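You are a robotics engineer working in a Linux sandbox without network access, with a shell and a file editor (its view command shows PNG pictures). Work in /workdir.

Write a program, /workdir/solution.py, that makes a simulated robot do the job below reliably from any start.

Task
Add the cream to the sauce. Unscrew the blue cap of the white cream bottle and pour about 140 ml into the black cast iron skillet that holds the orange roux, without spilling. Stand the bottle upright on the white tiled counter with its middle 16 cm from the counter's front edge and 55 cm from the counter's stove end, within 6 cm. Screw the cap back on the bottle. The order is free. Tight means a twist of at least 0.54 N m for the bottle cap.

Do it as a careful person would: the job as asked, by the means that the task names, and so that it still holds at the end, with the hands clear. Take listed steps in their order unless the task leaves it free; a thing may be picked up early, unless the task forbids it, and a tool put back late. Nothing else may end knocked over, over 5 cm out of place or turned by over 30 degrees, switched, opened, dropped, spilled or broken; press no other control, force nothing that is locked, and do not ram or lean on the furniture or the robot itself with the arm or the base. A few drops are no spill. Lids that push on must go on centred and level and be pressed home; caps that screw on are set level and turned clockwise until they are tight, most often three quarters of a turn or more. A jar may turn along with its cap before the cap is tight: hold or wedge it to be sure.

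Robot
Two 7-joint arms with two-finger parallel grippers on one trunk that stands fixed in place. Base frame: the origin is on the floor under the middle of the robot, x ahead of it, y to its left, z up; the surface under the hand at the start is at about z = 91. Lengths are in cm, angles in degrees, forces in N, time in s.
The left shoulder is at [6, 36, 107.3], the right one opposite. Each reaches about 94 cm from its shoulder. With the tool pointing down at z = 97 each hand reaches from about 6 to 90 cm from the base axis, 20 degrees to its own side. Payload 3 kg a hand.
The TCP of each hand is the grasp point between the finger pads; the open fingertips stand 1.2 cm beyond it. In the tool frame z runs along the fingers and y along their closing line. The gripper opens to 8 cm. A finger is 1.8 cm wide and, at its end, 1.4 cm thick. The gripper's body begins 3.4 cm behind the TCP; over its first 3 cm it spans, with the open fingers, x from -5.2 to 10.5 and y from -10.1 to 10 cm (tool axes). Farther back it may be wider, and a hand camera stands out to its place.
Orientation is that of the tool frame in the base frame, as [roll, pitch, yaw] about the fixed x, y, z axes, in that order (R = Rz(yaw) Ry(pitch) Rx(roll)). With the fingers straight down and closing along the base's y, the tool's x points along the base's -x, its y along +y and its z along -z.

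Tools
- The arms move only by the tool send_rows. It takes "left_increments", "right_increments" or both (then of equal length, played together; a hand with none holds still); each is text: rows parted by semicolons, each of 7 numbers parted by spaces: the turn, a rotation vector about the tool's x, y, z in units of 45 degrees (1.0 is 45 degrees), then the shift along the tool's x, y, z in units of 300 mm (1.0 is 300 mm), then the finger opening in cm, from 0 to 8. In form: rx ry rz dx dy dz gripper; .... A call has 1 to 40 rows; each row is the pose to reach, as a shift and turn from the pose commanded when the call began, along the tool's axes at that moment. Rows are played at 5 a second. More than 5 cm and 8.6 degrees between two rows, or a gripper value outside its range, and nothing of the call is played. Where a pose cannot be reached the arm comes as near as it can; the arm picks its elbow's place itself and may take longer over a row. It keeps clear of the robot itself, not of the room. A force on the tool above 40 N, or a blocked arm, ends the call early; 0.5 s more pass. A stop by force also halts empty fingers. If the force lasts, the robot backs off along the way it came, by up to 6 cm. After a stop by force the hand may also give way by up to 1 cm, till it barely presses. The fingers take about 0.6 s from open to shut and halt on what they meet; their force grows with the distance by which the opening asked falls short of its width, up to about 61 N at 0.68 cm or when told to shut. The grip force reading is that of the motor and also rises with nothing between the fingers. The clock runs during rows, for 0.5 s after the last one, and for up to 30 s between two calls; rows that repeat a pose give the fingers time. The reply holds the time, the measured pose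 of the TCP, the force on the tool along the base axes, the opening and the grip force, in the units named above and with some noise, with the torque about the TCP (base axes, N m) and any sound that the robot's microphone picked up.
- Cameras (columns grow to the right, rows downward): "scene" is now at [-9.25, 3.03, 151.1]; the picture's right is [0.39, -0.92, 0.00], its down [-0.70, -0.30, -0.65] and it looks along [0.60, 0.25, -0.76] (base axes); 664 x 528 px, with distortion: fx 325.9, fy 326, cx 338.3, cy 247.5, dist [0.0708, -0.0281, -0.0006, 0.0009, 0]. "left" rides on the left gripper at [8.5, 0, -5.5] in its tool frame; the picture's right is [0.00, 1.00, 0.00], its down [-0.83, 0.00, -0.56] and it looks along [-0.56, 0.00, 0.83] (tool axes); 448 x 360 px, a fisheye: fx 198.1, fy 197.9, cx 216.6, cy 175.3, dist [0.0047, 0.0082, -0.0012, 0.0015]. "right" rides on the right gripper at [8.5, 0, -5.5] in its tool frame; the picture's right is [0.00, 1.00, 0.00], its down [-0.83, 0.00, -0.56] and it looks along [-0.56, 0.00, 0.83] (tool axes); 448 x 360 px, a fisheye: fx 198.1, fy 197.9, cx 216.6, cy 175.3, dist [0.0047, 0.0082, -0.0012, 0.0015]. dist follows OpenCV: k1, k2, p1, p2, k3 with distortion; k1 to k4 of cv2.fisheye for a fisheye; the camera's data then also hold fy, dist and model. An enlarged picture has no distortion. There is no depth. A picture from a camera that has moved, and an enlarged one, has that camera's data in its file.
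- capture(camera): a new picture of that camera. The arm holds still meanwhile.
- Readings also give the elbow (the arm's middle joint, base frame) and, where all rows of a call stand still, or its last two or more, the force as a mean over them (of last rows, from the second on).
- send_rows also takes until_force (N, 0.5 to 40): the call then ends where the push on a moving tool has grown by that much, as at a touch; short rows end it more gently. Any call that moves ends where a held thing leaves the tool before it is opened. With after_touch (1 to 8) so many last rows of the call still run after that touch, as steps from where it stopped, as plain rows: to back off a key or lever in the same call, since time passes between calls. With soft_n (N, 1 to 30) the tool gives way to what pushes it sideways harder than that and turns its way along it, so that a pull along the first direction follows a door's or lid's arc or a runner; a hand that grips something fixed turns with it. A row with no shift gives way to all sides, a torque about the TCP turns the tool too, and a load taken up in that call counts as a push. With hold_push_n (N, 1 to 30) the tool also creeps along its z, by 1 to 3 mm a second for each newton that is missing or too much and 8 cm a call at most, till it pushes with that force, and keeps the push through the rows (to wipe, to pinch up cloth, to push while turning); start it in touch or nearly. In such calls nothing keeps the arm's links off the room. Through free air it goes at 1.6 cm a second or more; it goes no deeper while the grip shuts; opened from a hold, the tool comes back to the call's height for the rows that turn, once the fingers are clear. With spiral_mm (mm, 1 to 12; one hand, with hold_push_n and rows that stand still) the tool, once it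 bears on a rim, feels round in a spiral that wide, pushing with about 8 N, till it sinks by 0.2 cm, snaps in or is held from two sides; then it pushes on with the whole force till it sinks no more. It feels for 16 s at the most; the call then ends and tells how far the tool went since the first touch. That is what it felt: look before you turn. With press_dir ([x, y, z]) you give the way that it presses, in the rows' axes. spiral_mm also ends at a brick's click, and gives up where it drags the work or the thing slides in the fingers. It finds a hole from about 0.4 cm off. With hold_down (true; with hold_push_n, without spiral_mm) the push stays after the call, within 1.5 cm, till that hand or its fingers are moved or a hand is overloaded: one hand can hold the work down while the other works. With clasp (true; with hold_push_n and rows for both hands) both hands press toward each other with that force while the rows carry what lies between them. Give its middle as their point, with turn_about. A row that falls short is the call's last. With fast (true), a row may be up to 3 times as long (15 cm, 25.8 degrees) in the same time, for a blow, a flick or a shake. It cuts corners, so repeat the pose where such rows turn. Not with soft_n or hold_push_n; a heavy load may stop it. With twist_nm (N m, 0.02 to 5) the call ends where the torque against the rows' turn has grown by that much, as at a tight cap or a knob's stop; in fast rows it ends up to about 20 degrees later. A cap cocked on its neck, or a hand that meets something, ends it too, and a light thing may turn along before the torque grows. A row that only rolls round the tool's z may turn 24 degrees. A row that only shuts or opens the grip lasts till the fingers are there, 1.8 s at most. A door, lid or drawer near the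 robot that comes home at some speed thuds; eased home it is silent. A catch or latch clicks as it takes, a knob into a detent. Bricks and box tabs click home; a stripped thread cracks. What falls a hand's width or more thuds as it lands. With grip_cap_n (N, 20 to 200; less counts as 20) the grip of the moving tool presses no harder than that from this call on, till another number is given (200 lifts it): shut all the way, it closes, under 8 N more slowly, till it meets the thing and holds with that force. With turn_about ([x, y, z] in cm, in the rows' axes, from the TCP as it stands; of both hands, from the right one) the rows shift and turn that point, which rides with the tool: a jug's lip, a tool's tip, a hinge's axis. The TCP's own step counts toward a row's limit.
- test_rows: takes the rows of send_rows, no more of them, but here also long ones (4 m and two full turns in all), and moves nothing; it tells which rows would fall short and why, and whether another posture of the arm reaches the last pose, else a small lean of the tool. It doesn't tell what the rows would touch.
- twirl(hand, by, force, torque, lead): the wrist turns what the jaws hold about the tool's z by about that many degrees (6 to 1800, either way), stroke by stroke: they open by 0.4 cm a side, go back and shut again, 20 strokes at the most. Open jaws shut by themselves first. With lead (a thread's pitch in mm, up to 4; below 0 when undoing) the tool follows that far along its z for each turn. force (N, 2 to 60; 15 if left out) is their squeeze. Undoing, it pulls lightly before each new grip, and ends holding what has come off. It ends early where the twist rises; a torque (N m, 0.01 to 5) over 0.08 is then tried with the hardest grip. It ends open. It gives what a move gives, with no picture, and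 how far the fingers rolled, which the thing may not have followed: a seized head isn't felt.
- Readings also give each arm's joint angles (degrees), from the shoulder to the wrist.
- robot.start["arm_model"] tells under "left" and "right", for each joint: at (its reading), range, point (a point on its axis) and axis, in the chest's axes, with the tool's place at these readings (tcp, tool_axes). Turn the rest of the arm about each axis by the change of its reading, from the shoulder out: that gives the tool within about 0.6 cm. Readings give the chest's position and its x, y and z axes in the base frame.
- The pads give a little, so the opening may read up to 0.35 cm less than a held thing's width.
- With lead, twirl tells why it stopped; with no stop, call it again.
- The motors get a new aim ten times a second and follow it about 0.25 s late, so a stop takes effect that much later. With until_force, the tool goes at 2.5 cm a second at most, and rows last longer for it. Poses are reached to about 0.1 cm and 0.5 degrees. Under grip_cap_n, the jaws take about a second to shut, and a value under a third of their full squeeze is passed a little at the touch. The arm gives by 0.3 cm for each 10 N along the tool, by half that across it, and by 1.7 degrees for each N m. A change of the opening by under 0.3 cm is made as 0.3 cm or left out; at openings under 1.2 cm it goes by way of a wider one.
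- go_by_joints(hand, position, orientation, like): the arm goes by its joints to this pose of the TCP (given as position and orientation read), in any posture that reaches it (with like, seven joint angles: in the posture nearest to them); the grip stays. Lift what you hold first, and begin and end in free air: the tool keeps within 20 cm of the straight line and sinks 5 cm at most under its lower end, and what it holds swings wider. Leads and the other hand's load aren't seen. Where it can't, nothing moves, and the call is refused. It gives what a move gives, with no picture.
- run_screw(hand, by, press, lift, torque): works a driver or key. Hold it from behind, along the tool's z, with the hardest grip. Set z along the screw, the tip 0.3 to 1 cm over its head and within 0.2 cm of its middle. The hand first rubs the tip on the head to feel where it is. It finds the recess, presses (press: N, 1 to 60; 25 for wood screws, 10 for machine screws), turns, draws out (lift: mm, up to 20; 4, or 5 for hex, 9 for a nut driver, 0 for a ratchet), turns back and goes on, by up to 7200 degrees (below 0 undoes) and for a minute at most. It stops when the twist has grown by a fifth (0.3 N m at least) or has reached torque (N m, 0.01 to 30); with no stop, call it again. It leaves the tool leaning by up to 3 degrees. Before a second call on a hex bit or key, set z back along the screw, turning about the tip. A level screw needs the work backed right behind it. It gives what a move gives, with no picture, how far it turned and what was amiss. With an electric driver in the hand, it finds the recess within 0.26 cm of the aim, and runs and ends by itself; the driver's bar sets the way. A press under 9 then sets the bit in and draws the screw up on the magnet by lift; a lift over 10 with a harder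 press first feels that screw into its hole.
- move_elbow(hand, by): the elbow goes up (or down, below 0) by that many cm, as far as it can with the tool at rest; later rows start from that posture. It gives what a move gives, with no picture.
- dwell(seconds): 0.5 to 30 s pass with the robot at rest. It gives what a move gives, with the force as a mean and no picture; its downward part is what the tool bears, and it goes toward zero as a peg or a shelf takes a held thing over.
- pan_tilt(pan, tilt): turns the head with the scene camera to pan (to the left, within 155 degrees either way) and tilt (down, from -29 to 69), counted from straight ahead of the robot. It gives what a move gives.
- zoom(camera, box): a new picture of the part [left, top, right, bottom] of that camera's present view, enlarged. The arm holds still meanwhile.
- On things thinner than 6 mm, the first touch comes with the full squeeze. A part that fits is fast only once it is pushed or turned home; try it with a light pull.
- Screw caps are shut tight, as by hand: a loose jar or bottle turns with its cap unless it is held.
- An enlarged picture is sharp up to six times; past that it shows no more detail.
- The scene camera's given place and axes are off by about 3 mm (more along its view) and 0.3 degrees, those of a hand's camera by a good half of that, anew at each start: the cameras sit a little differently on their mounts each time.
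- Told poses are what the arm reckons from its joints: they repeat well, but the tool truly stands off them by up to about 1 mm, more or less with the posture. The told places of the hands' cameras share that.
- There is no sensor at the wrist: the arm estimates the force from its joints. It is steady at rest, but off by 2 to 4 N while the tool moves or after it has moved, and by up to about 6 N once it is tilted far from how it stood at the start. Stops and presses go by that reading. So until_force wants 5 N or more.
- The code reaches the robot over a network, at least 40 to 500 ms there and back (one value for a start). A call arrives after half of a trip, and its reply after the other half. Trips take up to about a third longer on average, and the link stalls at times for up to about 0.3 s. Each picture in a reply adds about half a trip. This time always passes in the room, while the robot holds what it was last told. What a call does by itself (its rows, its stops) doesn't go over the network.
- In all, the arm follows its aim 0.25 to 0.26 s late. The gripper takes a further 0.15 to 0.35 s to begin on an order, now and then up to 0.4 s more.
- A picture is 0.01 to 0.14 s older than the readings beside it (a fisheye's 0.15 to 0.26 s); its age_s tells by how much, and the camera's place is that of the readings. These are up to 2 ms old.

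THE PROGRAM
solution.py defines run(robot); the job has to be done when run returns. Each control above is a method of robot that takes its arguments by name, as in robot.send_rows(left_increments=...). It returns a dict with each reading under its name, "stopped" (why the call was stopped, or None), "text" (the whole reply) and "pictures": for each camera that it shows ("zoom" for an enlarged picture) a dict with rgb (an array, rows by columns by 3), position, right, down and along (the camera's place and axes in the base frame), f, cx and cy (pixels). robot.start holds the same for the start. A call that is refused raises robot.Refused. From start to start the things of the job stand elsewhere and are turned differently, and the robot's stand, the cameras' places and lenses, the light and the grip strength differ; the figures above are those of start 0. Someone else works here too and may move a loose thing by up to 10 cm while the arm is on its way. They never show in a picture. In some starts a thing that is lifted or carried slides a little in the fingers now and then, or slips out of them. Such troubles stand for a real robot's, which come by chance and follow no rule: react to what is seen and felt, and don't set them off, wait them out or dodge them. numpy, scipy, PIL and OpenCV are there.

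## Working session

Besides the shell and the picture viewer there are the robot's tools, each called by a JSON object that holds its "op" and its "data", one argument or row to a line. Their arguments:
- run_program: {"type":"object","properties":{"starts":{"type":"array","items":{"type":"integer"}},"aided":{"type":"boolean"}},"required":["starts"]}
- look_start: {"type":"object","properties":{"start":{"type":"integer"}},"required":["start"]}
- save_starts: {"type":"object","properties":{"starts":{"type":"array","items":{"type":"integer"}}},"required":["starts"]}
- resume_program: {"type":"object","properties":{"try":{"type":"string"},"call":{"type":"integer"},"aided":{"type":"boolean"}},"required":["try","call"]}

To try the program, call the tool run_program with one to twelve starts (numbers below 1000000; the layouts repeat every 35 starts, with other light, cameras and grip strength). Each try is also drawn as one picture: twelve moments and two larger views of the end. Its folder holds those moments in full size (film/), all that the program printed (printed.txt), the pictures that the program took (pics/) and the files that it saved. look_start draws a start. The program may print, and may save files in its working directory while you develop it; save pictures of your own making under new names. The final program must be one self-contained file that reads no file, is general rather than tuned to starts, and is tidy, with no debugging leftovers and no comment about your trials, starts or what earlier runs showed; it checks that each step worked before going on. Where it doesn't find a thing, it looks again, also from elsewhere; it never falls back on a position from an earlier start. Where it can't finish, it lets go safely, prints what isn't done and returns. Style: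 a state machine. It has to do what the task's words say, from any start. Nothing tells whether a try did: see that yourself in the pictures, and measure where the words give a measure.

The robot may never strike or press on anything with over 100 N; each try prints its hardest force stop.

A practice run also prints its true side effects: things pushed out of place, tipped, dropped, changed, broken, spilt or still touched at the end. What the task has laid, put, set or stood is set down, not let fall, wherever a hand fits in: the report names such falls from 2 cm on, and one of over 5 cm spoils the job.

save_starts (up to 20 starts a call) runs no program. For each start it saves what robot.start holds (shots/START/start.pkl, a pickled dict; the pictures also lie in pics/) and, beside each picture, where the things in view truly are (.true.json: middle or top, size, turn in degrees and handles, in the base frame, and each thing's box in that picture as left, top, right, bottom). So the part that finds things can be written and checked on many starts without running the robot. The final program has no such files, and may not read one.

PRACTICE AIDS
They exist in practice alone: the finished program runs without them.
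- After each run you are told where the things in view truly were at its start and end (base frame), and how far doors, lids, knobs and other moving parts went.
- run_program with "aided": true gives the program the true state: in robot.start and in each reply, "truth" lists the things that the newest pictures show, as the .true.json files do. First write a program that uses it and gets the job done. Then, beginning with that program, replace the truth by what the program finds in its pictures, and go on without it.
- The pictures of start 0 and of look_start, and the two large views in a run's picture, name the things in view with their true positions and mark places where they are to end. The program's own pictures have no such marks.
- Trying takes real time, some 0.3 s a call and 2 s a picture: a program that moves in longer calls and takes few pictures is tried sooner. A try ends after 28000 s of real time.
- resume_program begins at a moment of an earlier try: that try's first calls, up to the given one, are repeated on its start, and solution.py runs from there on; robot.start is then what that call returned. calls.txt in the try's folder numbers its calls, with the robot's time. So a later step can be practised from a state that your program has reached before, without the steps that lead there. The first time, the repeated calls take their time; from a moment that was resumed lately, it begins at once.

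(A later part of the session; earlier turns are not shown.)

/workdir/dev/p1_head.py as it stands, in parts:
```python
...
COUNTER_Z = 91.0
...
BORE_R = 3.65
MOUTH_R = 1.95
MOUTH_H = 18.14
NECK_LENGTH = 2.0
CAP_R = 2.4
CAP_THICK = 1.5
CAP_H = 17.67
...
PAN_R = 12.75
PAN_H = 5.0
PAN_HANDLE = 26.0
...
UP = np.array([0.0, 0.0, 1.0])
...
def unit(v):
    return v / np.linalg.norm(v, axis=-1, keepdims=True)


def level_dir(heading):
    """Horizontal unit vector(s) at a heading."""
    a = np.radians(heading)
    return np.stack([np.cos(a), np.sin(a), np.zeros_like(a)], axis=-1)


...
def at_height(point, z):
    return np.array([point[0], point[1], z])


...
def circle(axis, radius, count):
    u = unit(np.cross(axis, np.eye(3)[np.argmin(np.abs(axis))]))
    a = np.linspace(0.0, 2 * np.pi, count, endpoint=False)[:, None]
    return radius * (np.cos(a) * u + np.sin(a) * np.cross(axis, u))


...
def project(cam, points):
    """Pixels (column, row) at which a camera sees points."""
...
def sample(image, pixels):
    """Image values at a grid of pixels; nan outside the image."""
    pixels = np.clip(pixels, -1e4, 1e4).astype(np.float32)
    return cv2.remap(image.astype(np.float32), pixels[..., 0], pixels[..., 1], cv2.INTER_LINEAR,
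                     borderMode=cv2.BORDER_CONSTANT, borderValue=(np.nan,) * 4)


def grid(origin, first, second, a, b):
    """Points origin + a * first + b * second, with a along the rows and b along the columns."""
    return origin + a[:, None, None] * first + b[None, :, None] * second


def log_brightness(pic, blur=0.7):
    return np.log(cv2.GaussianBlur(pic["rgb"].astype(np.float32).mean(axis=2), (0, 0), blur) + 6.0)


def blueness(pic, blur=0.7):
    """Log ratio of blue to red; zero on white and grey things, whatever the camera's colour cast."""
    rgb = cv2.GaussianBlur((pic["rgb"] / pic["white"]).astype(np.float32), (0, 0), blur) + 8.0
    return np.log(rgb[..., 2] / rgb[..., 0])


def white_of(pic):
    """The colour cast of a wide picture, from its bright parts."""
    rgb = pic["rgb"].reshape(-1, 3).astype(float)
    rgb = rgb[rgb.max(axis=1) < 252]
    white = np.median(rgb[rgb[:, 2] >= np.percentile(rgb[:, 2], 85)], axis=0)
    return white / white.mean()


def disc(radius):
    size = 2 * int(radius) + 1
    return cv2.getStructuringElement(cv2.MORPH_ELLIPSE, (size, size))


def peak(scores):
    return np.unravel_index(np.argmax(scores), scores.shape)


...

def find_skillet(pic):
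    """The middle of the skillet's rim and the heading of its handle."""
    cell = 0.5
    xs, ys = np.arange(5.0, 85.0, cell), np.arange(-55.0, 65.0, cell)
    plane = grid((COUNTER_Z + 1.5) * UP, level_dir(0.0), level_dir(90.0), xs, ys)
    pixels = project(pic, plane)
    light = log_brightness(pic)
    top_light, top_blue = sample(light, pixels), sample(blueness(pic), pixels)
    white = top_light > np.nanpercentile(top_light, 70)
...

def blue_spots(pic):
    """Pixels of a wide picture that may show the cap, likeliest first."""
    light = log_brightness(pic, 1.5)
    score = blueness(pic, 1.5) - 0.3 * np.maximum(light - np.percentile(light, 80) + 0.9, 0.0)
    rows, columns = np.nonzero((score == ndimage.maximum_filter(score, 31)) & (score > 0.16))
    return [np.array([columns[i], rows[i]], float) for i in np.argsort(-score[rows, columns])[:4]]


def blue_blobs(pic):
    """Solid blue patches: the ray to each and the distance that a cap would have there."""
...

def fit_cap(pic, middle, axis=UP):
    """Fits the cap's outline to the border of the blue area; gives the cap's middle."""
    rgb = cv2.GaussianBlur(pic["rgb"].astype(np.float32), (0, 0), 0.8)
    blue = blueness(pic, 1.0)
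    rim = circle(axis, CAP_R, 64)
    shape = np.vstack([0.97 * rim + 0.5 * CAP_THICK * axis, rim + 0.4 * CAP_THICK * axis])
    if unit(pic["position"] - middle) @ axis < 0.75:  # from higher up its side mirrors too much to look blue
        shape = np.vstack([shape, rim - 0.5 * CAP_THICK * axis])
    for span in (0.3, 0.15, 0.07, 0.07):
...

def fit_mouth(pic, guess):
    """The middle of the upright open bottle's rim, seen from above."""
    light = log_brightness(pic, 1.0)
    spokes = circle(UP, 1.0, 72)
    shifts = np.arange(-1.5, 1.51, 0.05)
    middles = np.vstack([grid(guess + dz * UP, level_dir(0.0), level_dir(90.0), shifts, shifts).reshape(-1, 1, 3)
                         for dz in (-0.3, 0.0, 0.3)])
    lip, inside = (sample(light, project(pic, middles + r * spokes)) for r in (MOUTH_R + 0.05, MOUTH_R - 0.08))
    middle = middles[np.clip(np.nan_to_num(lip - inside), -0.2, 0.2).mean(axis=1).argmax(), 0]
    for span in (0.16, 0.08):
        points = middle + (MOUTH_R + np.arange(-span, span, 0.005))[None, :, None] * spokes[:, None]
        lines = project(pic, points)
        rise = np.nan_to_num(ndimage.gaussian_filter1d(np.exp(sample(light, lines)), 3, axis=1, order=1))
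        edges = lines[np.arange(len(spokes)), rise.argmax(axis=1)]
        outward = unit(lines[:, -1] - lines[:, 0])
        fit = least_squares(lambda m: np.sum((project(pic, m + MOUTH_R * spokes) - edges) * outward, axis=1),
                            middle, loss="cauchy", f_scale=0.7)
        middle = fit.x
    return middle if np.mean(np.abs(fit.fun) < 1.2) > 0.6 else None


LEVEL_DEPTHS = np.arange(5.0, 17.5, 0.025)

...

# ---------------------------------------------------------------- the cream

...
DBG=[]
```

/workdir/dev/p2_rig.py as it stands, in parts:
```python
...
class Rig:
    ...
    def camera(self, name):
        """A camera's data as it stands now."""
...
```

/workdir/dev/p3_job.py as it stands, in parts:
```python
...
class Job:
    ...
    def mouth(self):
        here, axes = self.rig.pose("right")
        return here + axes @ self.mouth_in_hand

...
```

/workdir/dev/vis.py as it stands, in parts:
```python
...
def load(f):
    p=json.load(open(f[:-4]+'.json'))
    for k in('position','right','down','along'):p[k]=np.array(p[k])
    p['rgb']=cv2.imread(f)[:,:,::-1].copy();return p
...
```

View /workdir/tmp/a.png

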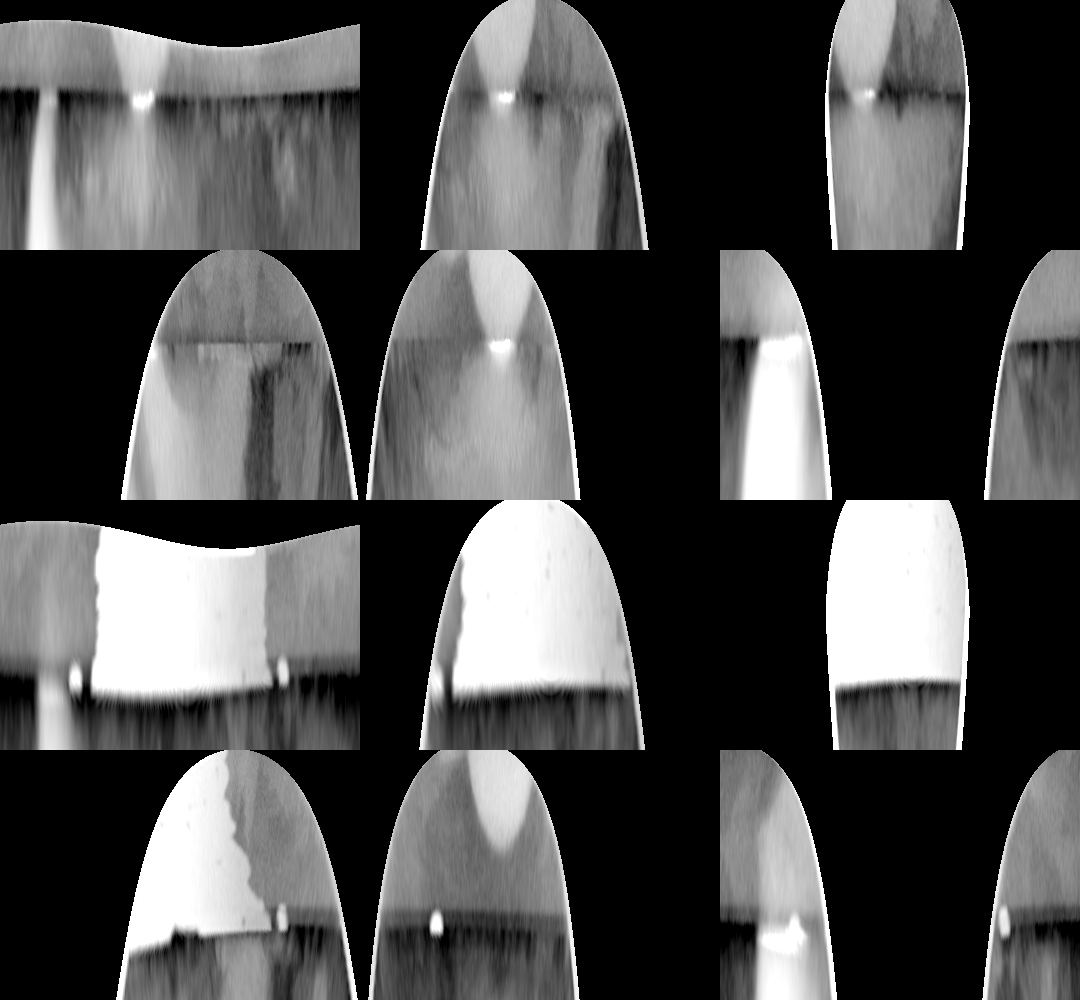

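```bash
cd /workdir; cat > dev/depth.py <<'E'
import sys,re,numpy as np,glob
np.set_printoptions(precision=2,suppress=True)
for d in sys.argv[1:]:
    out=[];st='';p=z=None;last=None
    for l in open(d+'/log.txt'):
        if l.startswith('STATE'): st=l.split()[1]
        m=re.match(r'\s+right (\[.*?\]) z \[(.*?)\].* w ([\d.]+)',l)
        if m: p=np.array(eval(m[1]));z=np.array(m[2].split(),float);w=float(m[3])
        m=re.match(r'\s+truth crema bottle (\[.*?\]) yaw (\S+) tilt (\S+)',l)
        if m and p is not None:
            b=np.array(eval(m[1]))
            if st in('hold_body',): s=f'{st}{b[:2]}y{m[2]}'
            elif 7<w<7.6 and abs(z[2])<.1: s=f'{st}:d{(b-p)@z:.2f},h{9.07-(b-p)[2]:.1f},y{m[2]},t{m[3]}'
            else: continue
            if s!=last: out.append(s)
            last=s
    print(d,*out[:12])
E
python3 dev/depth.py runs/014_start*; sed -n '/STATE hold_body/,/STATE gauge/p' runs/014_start26/log.txt | grep -vE "skillet|truth crema" | cut -c1-150; grep -A12 "STATE set_down" runs/014_start4/log.txt | tail -13 | cut -c1-150
```

```text
runs/014_start2 hold_body[ 37.3 -16.4]y-18.0 uncap:d0.36,h6.6,y-18.0,t0 gauge:d0.30,h6.6,y-18.0,t0 pour:d0.33,h6.6,y-18.0,t0 pour:d0.28,h6.9,y-17.0,t0 gauge:d0.35,h6.9,y-17.0,t0
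runs/014_start26 hold_body[ 38.3 -25. ]y-15.0 uncap:d0.72,h6.4,y-15.0,t0 gauge:d0.68,h6.4,y-15.0,t0 pour:d0.69,h6.5,y-15.0,t0 pour:d0.88,h6.6,y-11.0,t1 gauge:d0.91,h6.5,y-10.0,t1 pour:d0.87,h6.5,y-10.0,t1 pour:d0.90,h6.6,y-11.0,t1 gauge:d0.81,h6.6,y-11.0,t1 pour:d0.90,h6.5,y-11.0,t1 pour:d0.96,h6.6,y-8.0,t1 gauge:d0.98,h6.6,y-8.0,t1
runs/014_start3 hold_body[ 31.7 -11.1]y-116.0 uncap:d0.29,h6.6,y-116.0,t0 gauge:d0.29,h6.5,y-116.0,t0 pour:d0.36,h6.5,y-116.0,t0 pour:d0.33,h6.6,y-118.0,t0 gauge:d0.22,h6.6,y-118.0,t0
runs/014_start4 hold_body[ 37.8 -20.2]y-19.0 uncap:d0.48,h6.6,y-19.0,t0 gauge:d0.48,h6.5,y-19.0,t0 pour:d0.51,h6.5,y-19.0,t0 pour:d0.31,h7.4,y-17.0,t1 gauge:d0.37,h7.3,y-17.0,t1 gauge:d0.27,h7.3,y-17.0,t1 gauge:d0.37,h7.3,y-17.0,t1 gauge:d0.27,h7.3,y-17.0,t1 gauge:d0.37,h7.3,y-17.0,t1 gauge:d0.27,h7.3,y-17.0,t1 gauge:d0.37,h7.3,y-17.0,t1
runs/014_start6 hold_body[37.6 -5.3]y-133.0 uncap:d0.44,h6.6,y-133.0,t0 gauge:d0.43,h6.5,y-132.0,t0 pour:d0.35,h6.6,y-132.0,t0 pour:d0.47,h6.6,y-130.0,t0 gauge:d0.43,h6.5,y-130.0,t0 pour:d0.45,h6.6,y-130.0,t0 pour:d0.49,h6.6,y-130.0,t0 gauge:d0.39,h6.6,y-130.0,t0 gauge:d0.49,h6.6,y-130.0,t0 gauge:d0.39,h6.6,y-130.0,t0 gauge:d0.49,h6.6,y-130.0,t0
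runs/014_start7 hold_body[38.4 -9. ]y-132.0 uncap:d0.49,h6.6,y-132.0,t0 gauge:d0.49,h6.5,y-131.0,t0 pour:d0.43,h6.6,y-131.0,t0 pour:d0.47,h6.6,y-131.0,t0 gauge:d0.48,h6.6,y-131.0,t0
STATE hold_body 03:09:41 t 30.3 {'cap': array([ 38.44, -24.67, 108.67]), 'mouth_in_hand': array([11.64,  0.  ,  0.45]), 'brim': 0.65}
  #15 send_rows t=33.1 wall=4 {}
       right [48.49, -29.33, 110.64] z [-0.9   0.43 -0.  ] F [-3.3, 1.9, -1.8] T [0.45, 0.02, -0.21] w 8.0 0.1 q [ -1  29  -5  92  35 145  27] el [ 28
  #16 zoom t=None wall=4 {'camera': 'right', 'box': [164, 128, 264, 208]}
       truth bottle cap [38.3, -25.0, 108.7] yaw -15.0 tilt 0
     fit_cap -> [ 38.33 -25.04 108.68]
  #17 send_rows t=36.4 wall=7 {}
       right [40.19, -35.85, 110.74] z [-0.17  0.98  0.  ] F [-4.3, 2.5, 0.2] T [0.67, -0.04, -0.59] w 8.0 0.0 q [-12  -4 -21 139  56 118  37] el [ 11
  #18 zoom t=None wall=4 {'camera': 'right', 'box': [166, 130, 265, 210]}
       truth bottle cap [38.3, -25.0, 108.7] yaw -15.0 tilt 0
     fit_cap -> [ 38.44 -24.98 108.69]
  #19 send_rows t=39.0 wall=3 {}
       right [39.54, -31.51, 97.5] z [-0.18  0.98 -0.  ] F [-3.5, 2.2, -0.3] T [0.59, 0.04, -0.58] w 8.0 0.0 q [ -9  11 -17 144  58 107  20] el [ 19. 
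  #20 send_rows t=41.8 wall=12 {}
       right [38.59, -25.61, 97.44] z [-0.18  0.98 -0.  ] F [-3.5, 0.6, 0.0] T [0.75, -0.09, -0.76] w 8.0 0.1 q [ -4   7 -13 150  65 102  20] el [ 18.
  #21 send_rows t=43.9 wall=4 {'grip_cap_n': 200}
       right [38.56, -25.61, 97.44] z [-0.18  0.98  0.  ] F [-3.7, 0.2, 0.6] T [0.72, -0.12, -0.71] w 7.34 55.9 q [ -4   7 -13 150  65 102  20] el [ 1
STATE uncap 03:10:19 t 43.9 {'cap': array([ 38.44, -25.11, 108.67]), 'mouth_in_hand': array([11.64,  0.  ,  0.45]), 'brim': 0.65}
  #22 send_rows t=48.3 wall=10 {}
       left [38.43, -25.17, 113.0] z [-0.  0. -1.] F [2.8, -0.3, -0.4] T [0.03, 0.32, 0.27] w 6.0 0.0 q [ 35  31  38  73 -18  82  82] el [ 21.  19. 13
  #23 zoom t=None wall=4 {'camera': 'left', 'box': [141, 138, 293, 260]}
       truth bottle cap [38.4, -24.9, 108.7] yaw -15.0 tilt 0
     fit_cap -> None
     fit_cap -> None
     fit_cap -> None
  #24 capture t=None wall=2 {'camera': 'left'}
       truth bottle cap [38.4, -24.9, 108.7] yaw -15.0 tilt 0
  #25 zoom t=None wall=2 {'camera': 'left', 'box': [142, 131, 295, 254]}
       truth bottle cap [38.4, -24.9, 108.7] yaw -15.0 tilt 0
     fit_cap -> None
     fit_cap -> None
  #26 zoom t=None wall=2 {'camera': 'left', 'box': [53, 0, 127, 60]}
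       truth bottle cap [38.4, -24.9, 108.7] yaw -15.0 tilt 0
     fit_cap -> None
     fit_cap -> None
  #27 send_rows t=52.4 wall=5 {}
       left [38.56, -25.18, 108.88] z [-0.  0. -1.] F [3.2, 0.2, 0.0] T [0.03, 0.29, 0.44] w 6.0 0.1 q [ 34  31  38  79 -19  76  82] el [ 21.  20. 131
  #28 twirl t=87.2 wall=93 {'hand': 'left', 'by': -900, 'force': 30, 'torque': 2.5, 'lead': -3}
       left [38.36, -24.92, 109.76] z [-0.01  0.   -1.  ] F [1.2, -1.1, 2.7] T [0.21, 0.17, 0.14] w 4.67 26.0 q [ 45  27  22  79 -10  76  97] el [ 19.
       right [38.55, -25.57, 97.44] z [-0.17  0.98  0.  ] F [-4.6, 1.7, 0.3] T [0.59, 0.14, -0.69] w 7.34 55.7 q [ -4   7 -13 150  65 102  20] el [ 18
       !! ['fingers rolled: -380.0', 'strokes: 3', 'stopped: it has come off its thread and is still held']
  #29 send_rows t=90.0 wall=11 {'until_force': 12, 'grip_cap_n': 30}
       left [38.37, -24.93, 112.79] z [-0.01  0.   -1.  ] F [2.6, -0.5, 1.2] T [0.07, 0.2, -0.02] w 4.67 28.2 q [ 45  27  22  75 -10  81  97] el [ 19.
STATE gauge 03:12:29 t 90.0 {'cap': array([ 38.44, -25.11, 108.67]), 'mouth_in_hand': array([11.64,  0.  ,  0.45]), 'cap_in_hand': array([ 0.01, -0.24
STATE set_down 03:19:22 t 126.2 {'cap': array([ 37.58, -20.28, 108.67]), 'mouth_in_hand': array([11.64,  0.  ,  0.45]), 'cap_in_hand': array([ 0.04, -
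  #50 send_rows t=128.3 wall=7 {}
       right [37.66, -20.71, 99.02] z [-0.17  0.99 -0.  ] F [-4.2, 0.9, -5.3] T [0.42, -0.2, -1.01] w 7.36 52.9 q [  0   1 -10 154  72  98  23] el [ 1
  #51 send_rows t=130.1 wall=10 {'until_force': 8}
       right [37.62, -20.75, 98.43] z [-0.17  0.99 -0.  ] F [-5.1, 0.8, -4.9] T [0.36, -0.2, -1.12] w 7.36 53.3 q [  0   2 -10 154  72  98  22] el [ 1
       !! ["stopped in row 5 (right hand): the force on the tool changed by as much as was asked; the commanded pose now lies on the row's line, as fa
  #52 send_rows t=131.4 wall=5 {'until_force': 8}
       right [37.62, -20.71, 98.4] z [-0.17  0.99 -0.  ] F [-5.1, 1.0, -4.0] T [0.26, -0.24, -1.09] w 7.36 53.0 q [  0   2 -10 154  72  98  22] el [ 1
       !! ["stopped in row 3 (right hand): the force on the tool changed by as much as was asked; the commanded pose now lies on the row's line, as fa
  #53 send_rows t=132.8 wall=4 {'until_force': 8}
       right [37.64, -20.67, 98.36] z [-0.17  0.99 -0.  ] F [-4.1, 0.6, -3.5] T [0.35, -0.22, -1.0] w 7.36 53.2 q [  0   2 -10 154  72  98  22] el [ 1
       !! ["stopped in row 4 (right hand): the force on the tool changed by as much as was asked; the commanded pose now lies on the row's line, as fa
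  #54 send_rows t=136.7 wall=14 {}
```

```bash
cd /workdir/dev; python3 - <<'E'
s=open('p1_head.py').read()
s=s.replace("DBG=[]\n","")
a=s.index('def fit_cap');b=s.index('def fit_mouth')
s=s[:a]+'''def fit_cap(pic, middle, axis, may_lean):
    """Fits the cap's outline to the border of the blue area; gives the cap's middle and axis."""
    rgb = cv2.GaussianBlur(pic["rgb"].astype(np.float32), (0, 0), 0.8)
    blue = blueness(pic, 1.0)
    side_is_blue = unit(pic["position"] - middle) @ axis < 0.78  # from higher up it mirrors the bottle
    for span in (0.3, 0.15, 0.07, 0.07):
        rim = circle(axis, CAP_R, 64)
        rings = [0.97 * rim + 0.5 * CAP_THICK * axis, rim + 0.4 * CAP_THICK * axis, rim - 0.5 * CAP_THICK * axis]
        shape = np.vstack(rings if side_is_blue else rings[:2])
        corners = shape[cv2.convexHull(project(pic, middle + shape).astype(np.float32), returnPoints=False)[:, 0]]
        corners = np.vstack([corners, corners[:1]])
        run = np.r_[0, np.cumsum(np.linalg.norm(np.diff(project(pic, middle + corners), axis=0), axis=1))]
        stations = np.linspace(0, run[-1], 90, endpoint=False)
        outline = np.column_stack([np.interp(stations, run, c) for c in corners.T])
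        pixels = project(pic, middle + outline)
        along = unit(np.roll(pixels, -1, axis=0) - np.roll(pixels, 1, axis=0))
        normals = np.column_stack([along[:, 1], -along[:, 0]])
        normals *= np.sign(np.sum(normals * (pixels - pixels.mean(axis=0))))
        size = run[-1] / (2 * np.pi)
        if not 8 < size < len(rgb):
            return None
        steps = np.arange(-(span * size + 4), span * size + 4, 0.5)
        lines = pixels[:, None] + steps[None, :, None] * normals[:, None]
        fall = -ndimage.gaussian_filter1d(np.clip(sample(blue, lines), -0.25, 0.6), 3, axis=1, order=1)
        change = np.linalg.norm(ndimage.gaussian_filter1d(sample(rgb, lines), 1.5, axis=1, order=1), axis=2)
        fall, change = np.nan_to_num(fall), np.nan_to_num(change)
        near = np.abs(steps - steps[fall.argmax(axis=1)][:, None] - 1.0) <= 2.5
        edges = pixels + steps[(change * near).argmax(axis=1)][:, None] * normals
        seen = fall.max(axis=1) > 0.015
        if seen.mean() < 0.45:
            return None

        def misfit(guess):
            moved = guess[:3] + outline + may_lean * np.cross(guess[3:], outline)
            return np.r_[np.sum((project(pic, moved) - edges) * normals, axis=1)[seen] / size, 0.1 * guess[3:]]

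        fit = least_squares(misfit, np.r_[middle, 0, 0, 0], loss="cauchy", f_scale=span / 6)
        middle, axis = fit.x[:3], unit(axis + np.cross(fit.x[3:], axis))
    agreeing = np.sum(np.abs(fit.fun[:-3]) < 0.025 + 0.5 / size)
    DBG.append(agreeing.item())
    return (middle, axis) if agreeing > 0.6 * len(outline) else None


def find_cap(pic, may_lean):
    """The middle and axis of the cap in an enlarged picture of a hand's camera."""
    for way, distance in blue_blobs(pic):
        cap = 6 < distance < 45 and fit_cap(pic, pic["position"] + distance * way, UP, may_lean)
        if cap:
            return cap
    return None


'''+s[b:]
a=s.index('LEVEL_DEPTHS =');b=s.index('# ---------------------------------------------------------------- the cream')
s=s[:a]+'''def level_points(pic, mouth):
    """Where the inner wall, followed downward, gives way most sharply to the darker surface of the cream."""
    eye, step = pic["position"], 0.025
    depths = np.arange(5.0, 17.0, step)
    wall = mouth + circle(UP, BORE_R, 180)[None] - depths[:, None, None] * UP
    visible = np.ones(wall.shape[:2], bool)
    for z in (mouth[2], mouth[2] - NECK_LENGTH + 0.2):
        crossing = eye + (wall - eye) * ((z - eye[2]) / (wall[..., 2:] - eye[2]))
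        visible &= np.linalg.norm((crossing - mouth)[..., :2], axis=2) < MOUTH_R - 0.05
    view = sample(log_brightness(pic, 0.5), project(pic, wall))
    fall = -np.nan_to_num(ndimage.gaussian_filter(view, (5, 1), order=(1, 0))) / step * visible
    sharpness = fall.max(axis=0)
    columns = np.nonzero(sharpness > max(0.45 * np.percentile(sharpness, 85), 0.3))[0]
    return wall[fall.argmax(axis=0)[columns], columns]


def fit_level(pics, mouth, wet):
    """How far the cream stands under the rim; on a wet wall the line seen is the foot of the film."""
    points = [level_points(pic, mouth) for pic in pics]
    eyes = np.vstack([np.tile(pic["position"], (len(found), 1)) for pic, found in zip(pics, points)])
    points = np.vstack(points)
    if len(points) < 50:
        return None

    def misfit(guess):
        onto = (mouth[2] - guess[2] - eyes[:, 2:]) / (points - eyes)[:, 2:]
        offsets = (eyes + onto * (points - eyes) - mouth)[:, :2] - guess[:2]
        return np.r_[np.linalg.norm(offsets, axis=1) - BORE_R + wet * FILM, 0.2 * guess[:2]]

    starts = np.percentile(mouth[2] - points[:, 2], (20, 50, 80))
    fit = min((least_squares(misfit, [0, 0, depth], loss="cauchy", f_scale=0.03) for depth in starts),
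              key=lambda fit: fit.cost)
    agreeing = np.abs(fit.fun[:-2]) < 0.04
    DBG.append((fit.x,agreeing.sum().item(),len(points)))
    return fit.x[2] if agreeing.sum() > max(45, 0.5 * len(points)) and np.hypot(*fit.x[:2]) < 1.0 else None


'''+s[b:]
s=s.replace("NECK_LENGTH = 2.0\n","NECK_LENGTH = 2.0\nFILM = 0.1\n")
a=s.index('def find_skillet');b=s.index('def blue_spots')
s=s[:a]+'''def fit_skillet(pic, rough):
    """The middle of the skillet's rim, sought near a rough place, and the heading of its handle."""
    light = log_brightness(pic)
    headings = np.arange(0.0, 360.0, 4.0)
    spokes = level_dir(headings)
    shifts = np.arange(-7.0, 7.01, 0.25)
    middles = grid(at_height(rough, COUNTER_Z + PAN_H), level_dir(0.0), level_dir(90.0), shifts, shifts)
    middles = middles.reshape(-1, 1, 3)
    inside, outside = (sample(light, project(pic, middles + r * spokes)) for r in (PAN_R - 0.4, PAN_R + 0.4))
    rim = np.clip(np.nan_to_num(outside - inside), -0.5, 1.0).mean(axis=1)
    DBG.append(rim.max().round(2).item())
    if rim.max() < 0.33:
        return None
    middle = middles[rim.argmax(), 0]
    bars = middle + np.arange(PAN_R + 2, PAN_HANDLE - 3)[:, None, None] * spokes
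    dark = np.nan_to_num(sample(light, project(pic, bars - 0.5 * UP)), nan=6.0).mean(axis=0)
    return middle, headings[dark.argmin()]


def find_skillet(pic):
    """The black rim round the largest pool of orange on the counter."""
    cell = 0.5
    xs, ys = np.arange(5.0, 85.0, cell), np.arange(-55.0, 65.0, cell)
    plane = grid((COUNTER_Z + 1.5) * UP, level_dir(0.0), level_dir(90.0), xs, ys)
    pixels = project(pic, plane)
    light, blue = sample(log_brightness(pic), pixels), sample(blueness(pic), pixels)
    white = light > np.nanpercentile(light, 70)
    orange = (blue < np.median(blue[white]) - 0.5) & (light > np.median(light[white]) - 0.85)
    pool = disc(8.5 / cell).astype(np.float32)
    cover = cv2.filter2D(orange.astype(np.float32), -1, pool / pool.sum(), borderType=cv2.BORDER_CONSTANT)
    while cover.max() > 0.15:
        rough = plane[peak(cover)]
        cover[np.linalg.norm(plane - rough, axis=2) < 10] = 0
        skillet = fit_skillet(pic, rough)
        if skillet:
            return skillet
    return None


'''+s[b:]
open('p1_head.py','w').write(s+"DBG=[]\n")
E
cat > t14.py <<'E'
from p1_head import *
import pickle,glob,sys,json
np.set_printoptions(precision=2,suppress=True,linewidth=200)
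for d in sys.argv[1:]:
  print(d);n=0
  for f in sorted(glob.glob(d+'/z_*.pkl')):
    z=pickle.load(open(f,'rb'))
    if z['name']!='scene' and z['who'][0] in('look_at_cap','recap') and 'bottle cap' in z['truth'] and z['who'][1]!='uncap':
        t=z['truth']['bottle cap'];a=find_cap(z['pic'],False);b=find_cap(z['pic'],True)
        print(' ',f[-7:-4],z['who'][1][:6],t['tilt'],a and a[0]-t['centre'],b and b[0]-t['centre'],b and np.degrees(b[1][:2]).round(1),DBG);DBG.clear()
E
python3 t14.py ../runs/014_start{3,2,26}
python3 - <<'E'
from p1_head import *
import pickle,glob,json
np.set_printoptions(precision=2,suppress=True,linewidth=200)
Z=[pickle.load(open(f,'rb')) for f in sorted(glob.glob(f'../runs/015_start3/z_*.pkl'))][:12]
for o,wet in((0,0),(6,1)):
    m=fit_mouth(Z[o+1]['pic'],Z[o+1]['point'])
    for I in([0],[0,1],[0,2],[0,4]):
        fit_level([Z[o+i]['pic'] for i in I],m,wet);print(I,DBG);DBG.clear()
E=[]
for s in range(35):
    p=pickle.load(open(f'../shots/{s}/start.pkl','rb'))['pictures']['scene'];p['white']=white_of(p)
    K={t['name']:t for t in json.load(open(f'../shots/{s}/pics/000_scene.true.json'))['things']}['cast iron skillet'];pc=np.array(K['centre'])-6.6*level_dir(K['yaw'])
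    E.append((find_skillet(p)[0]-pc)[:2]);fit_skillet(p,pc+[35,0,0]);fit_skillet(p,pc+[0,10,0])
print(np.mean(E,0),np.min(E,0),np.max(E,0),min(DBG[::3]),max(DBG[1::3]),max(DBG[2::3]),len(DBG))
E
```

```text
../runs/014_start3
  012 grip_c 0 [ 0.02  0.22 -0.2 ] [-0.04  0.26 -0.15] [ 0.7 -0.7] [87, 86]
  014 grip_c 0 [-0.02  0.19 -0.19] [-0.05  0.21 -0.15] [ 0.6 -0.6] [86, 85]
  021 grip_c 5 None [-0.17  0.31 -0.02] [5.3 2.4] [54, 53, 53, 87]
  023 grip_c 5 [-0.05  0.23 -0.09] [-0.09  0.28 -0.06] [5.  1.5] [73, 90]
  035 hold_b 0 [ 0.16  0.16 -0.12] [ 0.17  0.17 -0.12] [0.1 0.2] [88, 87]
  037 hold_b 0 [ 0.11  0.12 -0.14] [ 0.11  0.16 -0.16] [0.1 0.1] [90, 90]
  071 run 0 [ 0.19 -0.03  0.22] [ 0.12 -0.05  0.28] [ 1.2 -0.5] [73, 79]
  079 verify 0 [ 0.04  0.14 -0.13] [ 0.06  0.01 -0.08] [0.3 0.5] [88, 89]
../runs/014_start2
  003 grip_c 0 [ 0.54  0.22 -0.06] [0.37 0.12 0.04] [1.1 0.4] [83, 84]
  005 grip_c 0 [ 0.44  0.15 -0.07] [ 0.38  0.11 -0.01] [0.8 0.7] [86, 85]
  016 hold_b 0 [ 0.09  0.22 -0.02] [0.12 0.21 0.  ] [-0.6  0.4] [84, 85]
  018 hold_b 0 [ 0.17  0.21 -0.  ] [ 0.16  0.29 -0.06] [ 0.2 -0.3] [90, 90]
  064 run 0 [ 0.03  0.06 -0.12] [-0.03  0.04 -0.07] [ 1.  -0.5] [74, 75]
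  072 verify 0 [ 0.24  0.36 -0.02] [0.26 0.11 0.07] [-0.2  1. ] [80, 88]
../runs/014_start26
  003 grip_c 0 [ 0.49  0.06 -0.1 ] [ 0.41  0.01 -0.04] [0.8 0.6] [82, 84]
  005 grip_c 0 [ 0.45  0.05 -0.08] [ 0.39  0.01 -0.02] [0.7 0.7] [88, 88]
  016 hold_b 0 [ 0.03 -0.04 -0.02] [ 0.01 -0.02 -0.02] [-0.6 -0.2] [84, 85]
  018 hold_b 0 [ 0.14  0.02 -0.01] [ 0.12  0.08 -0.04] [-0.4 -0.2] [90, 90]
[0] [(array([ 0.  , -0.01,  9.69]), 138, 149)]
[0, 1] [(array([ 0.  , -0.01,  9.68]), 152, 216)]
[0, 2] [(array([-0.  , -0.  ,  9.67]), 160, 213)]
[0, 4] [(array([ 0.  , -0.01,  9.68]), 153, 215)]
[0] [(array([-0.04, -0.08, 12.95]), 140, 141)]
[0, 1] [(array([-0.04, -0.07, 12.94]), 227, 231)]
[0, 2] [(array([-0.03, -0.07, 12.91]), 194, 202)]
[0, 4] [(array([-0.04, -0.08, 12.92]), 158, 231)]
[-0.48  0.19] [-1.27 -0.7 ] [0.25 0.73] 0.46000000834465027 0.1599999964237213 0.12999999523162842 105
```

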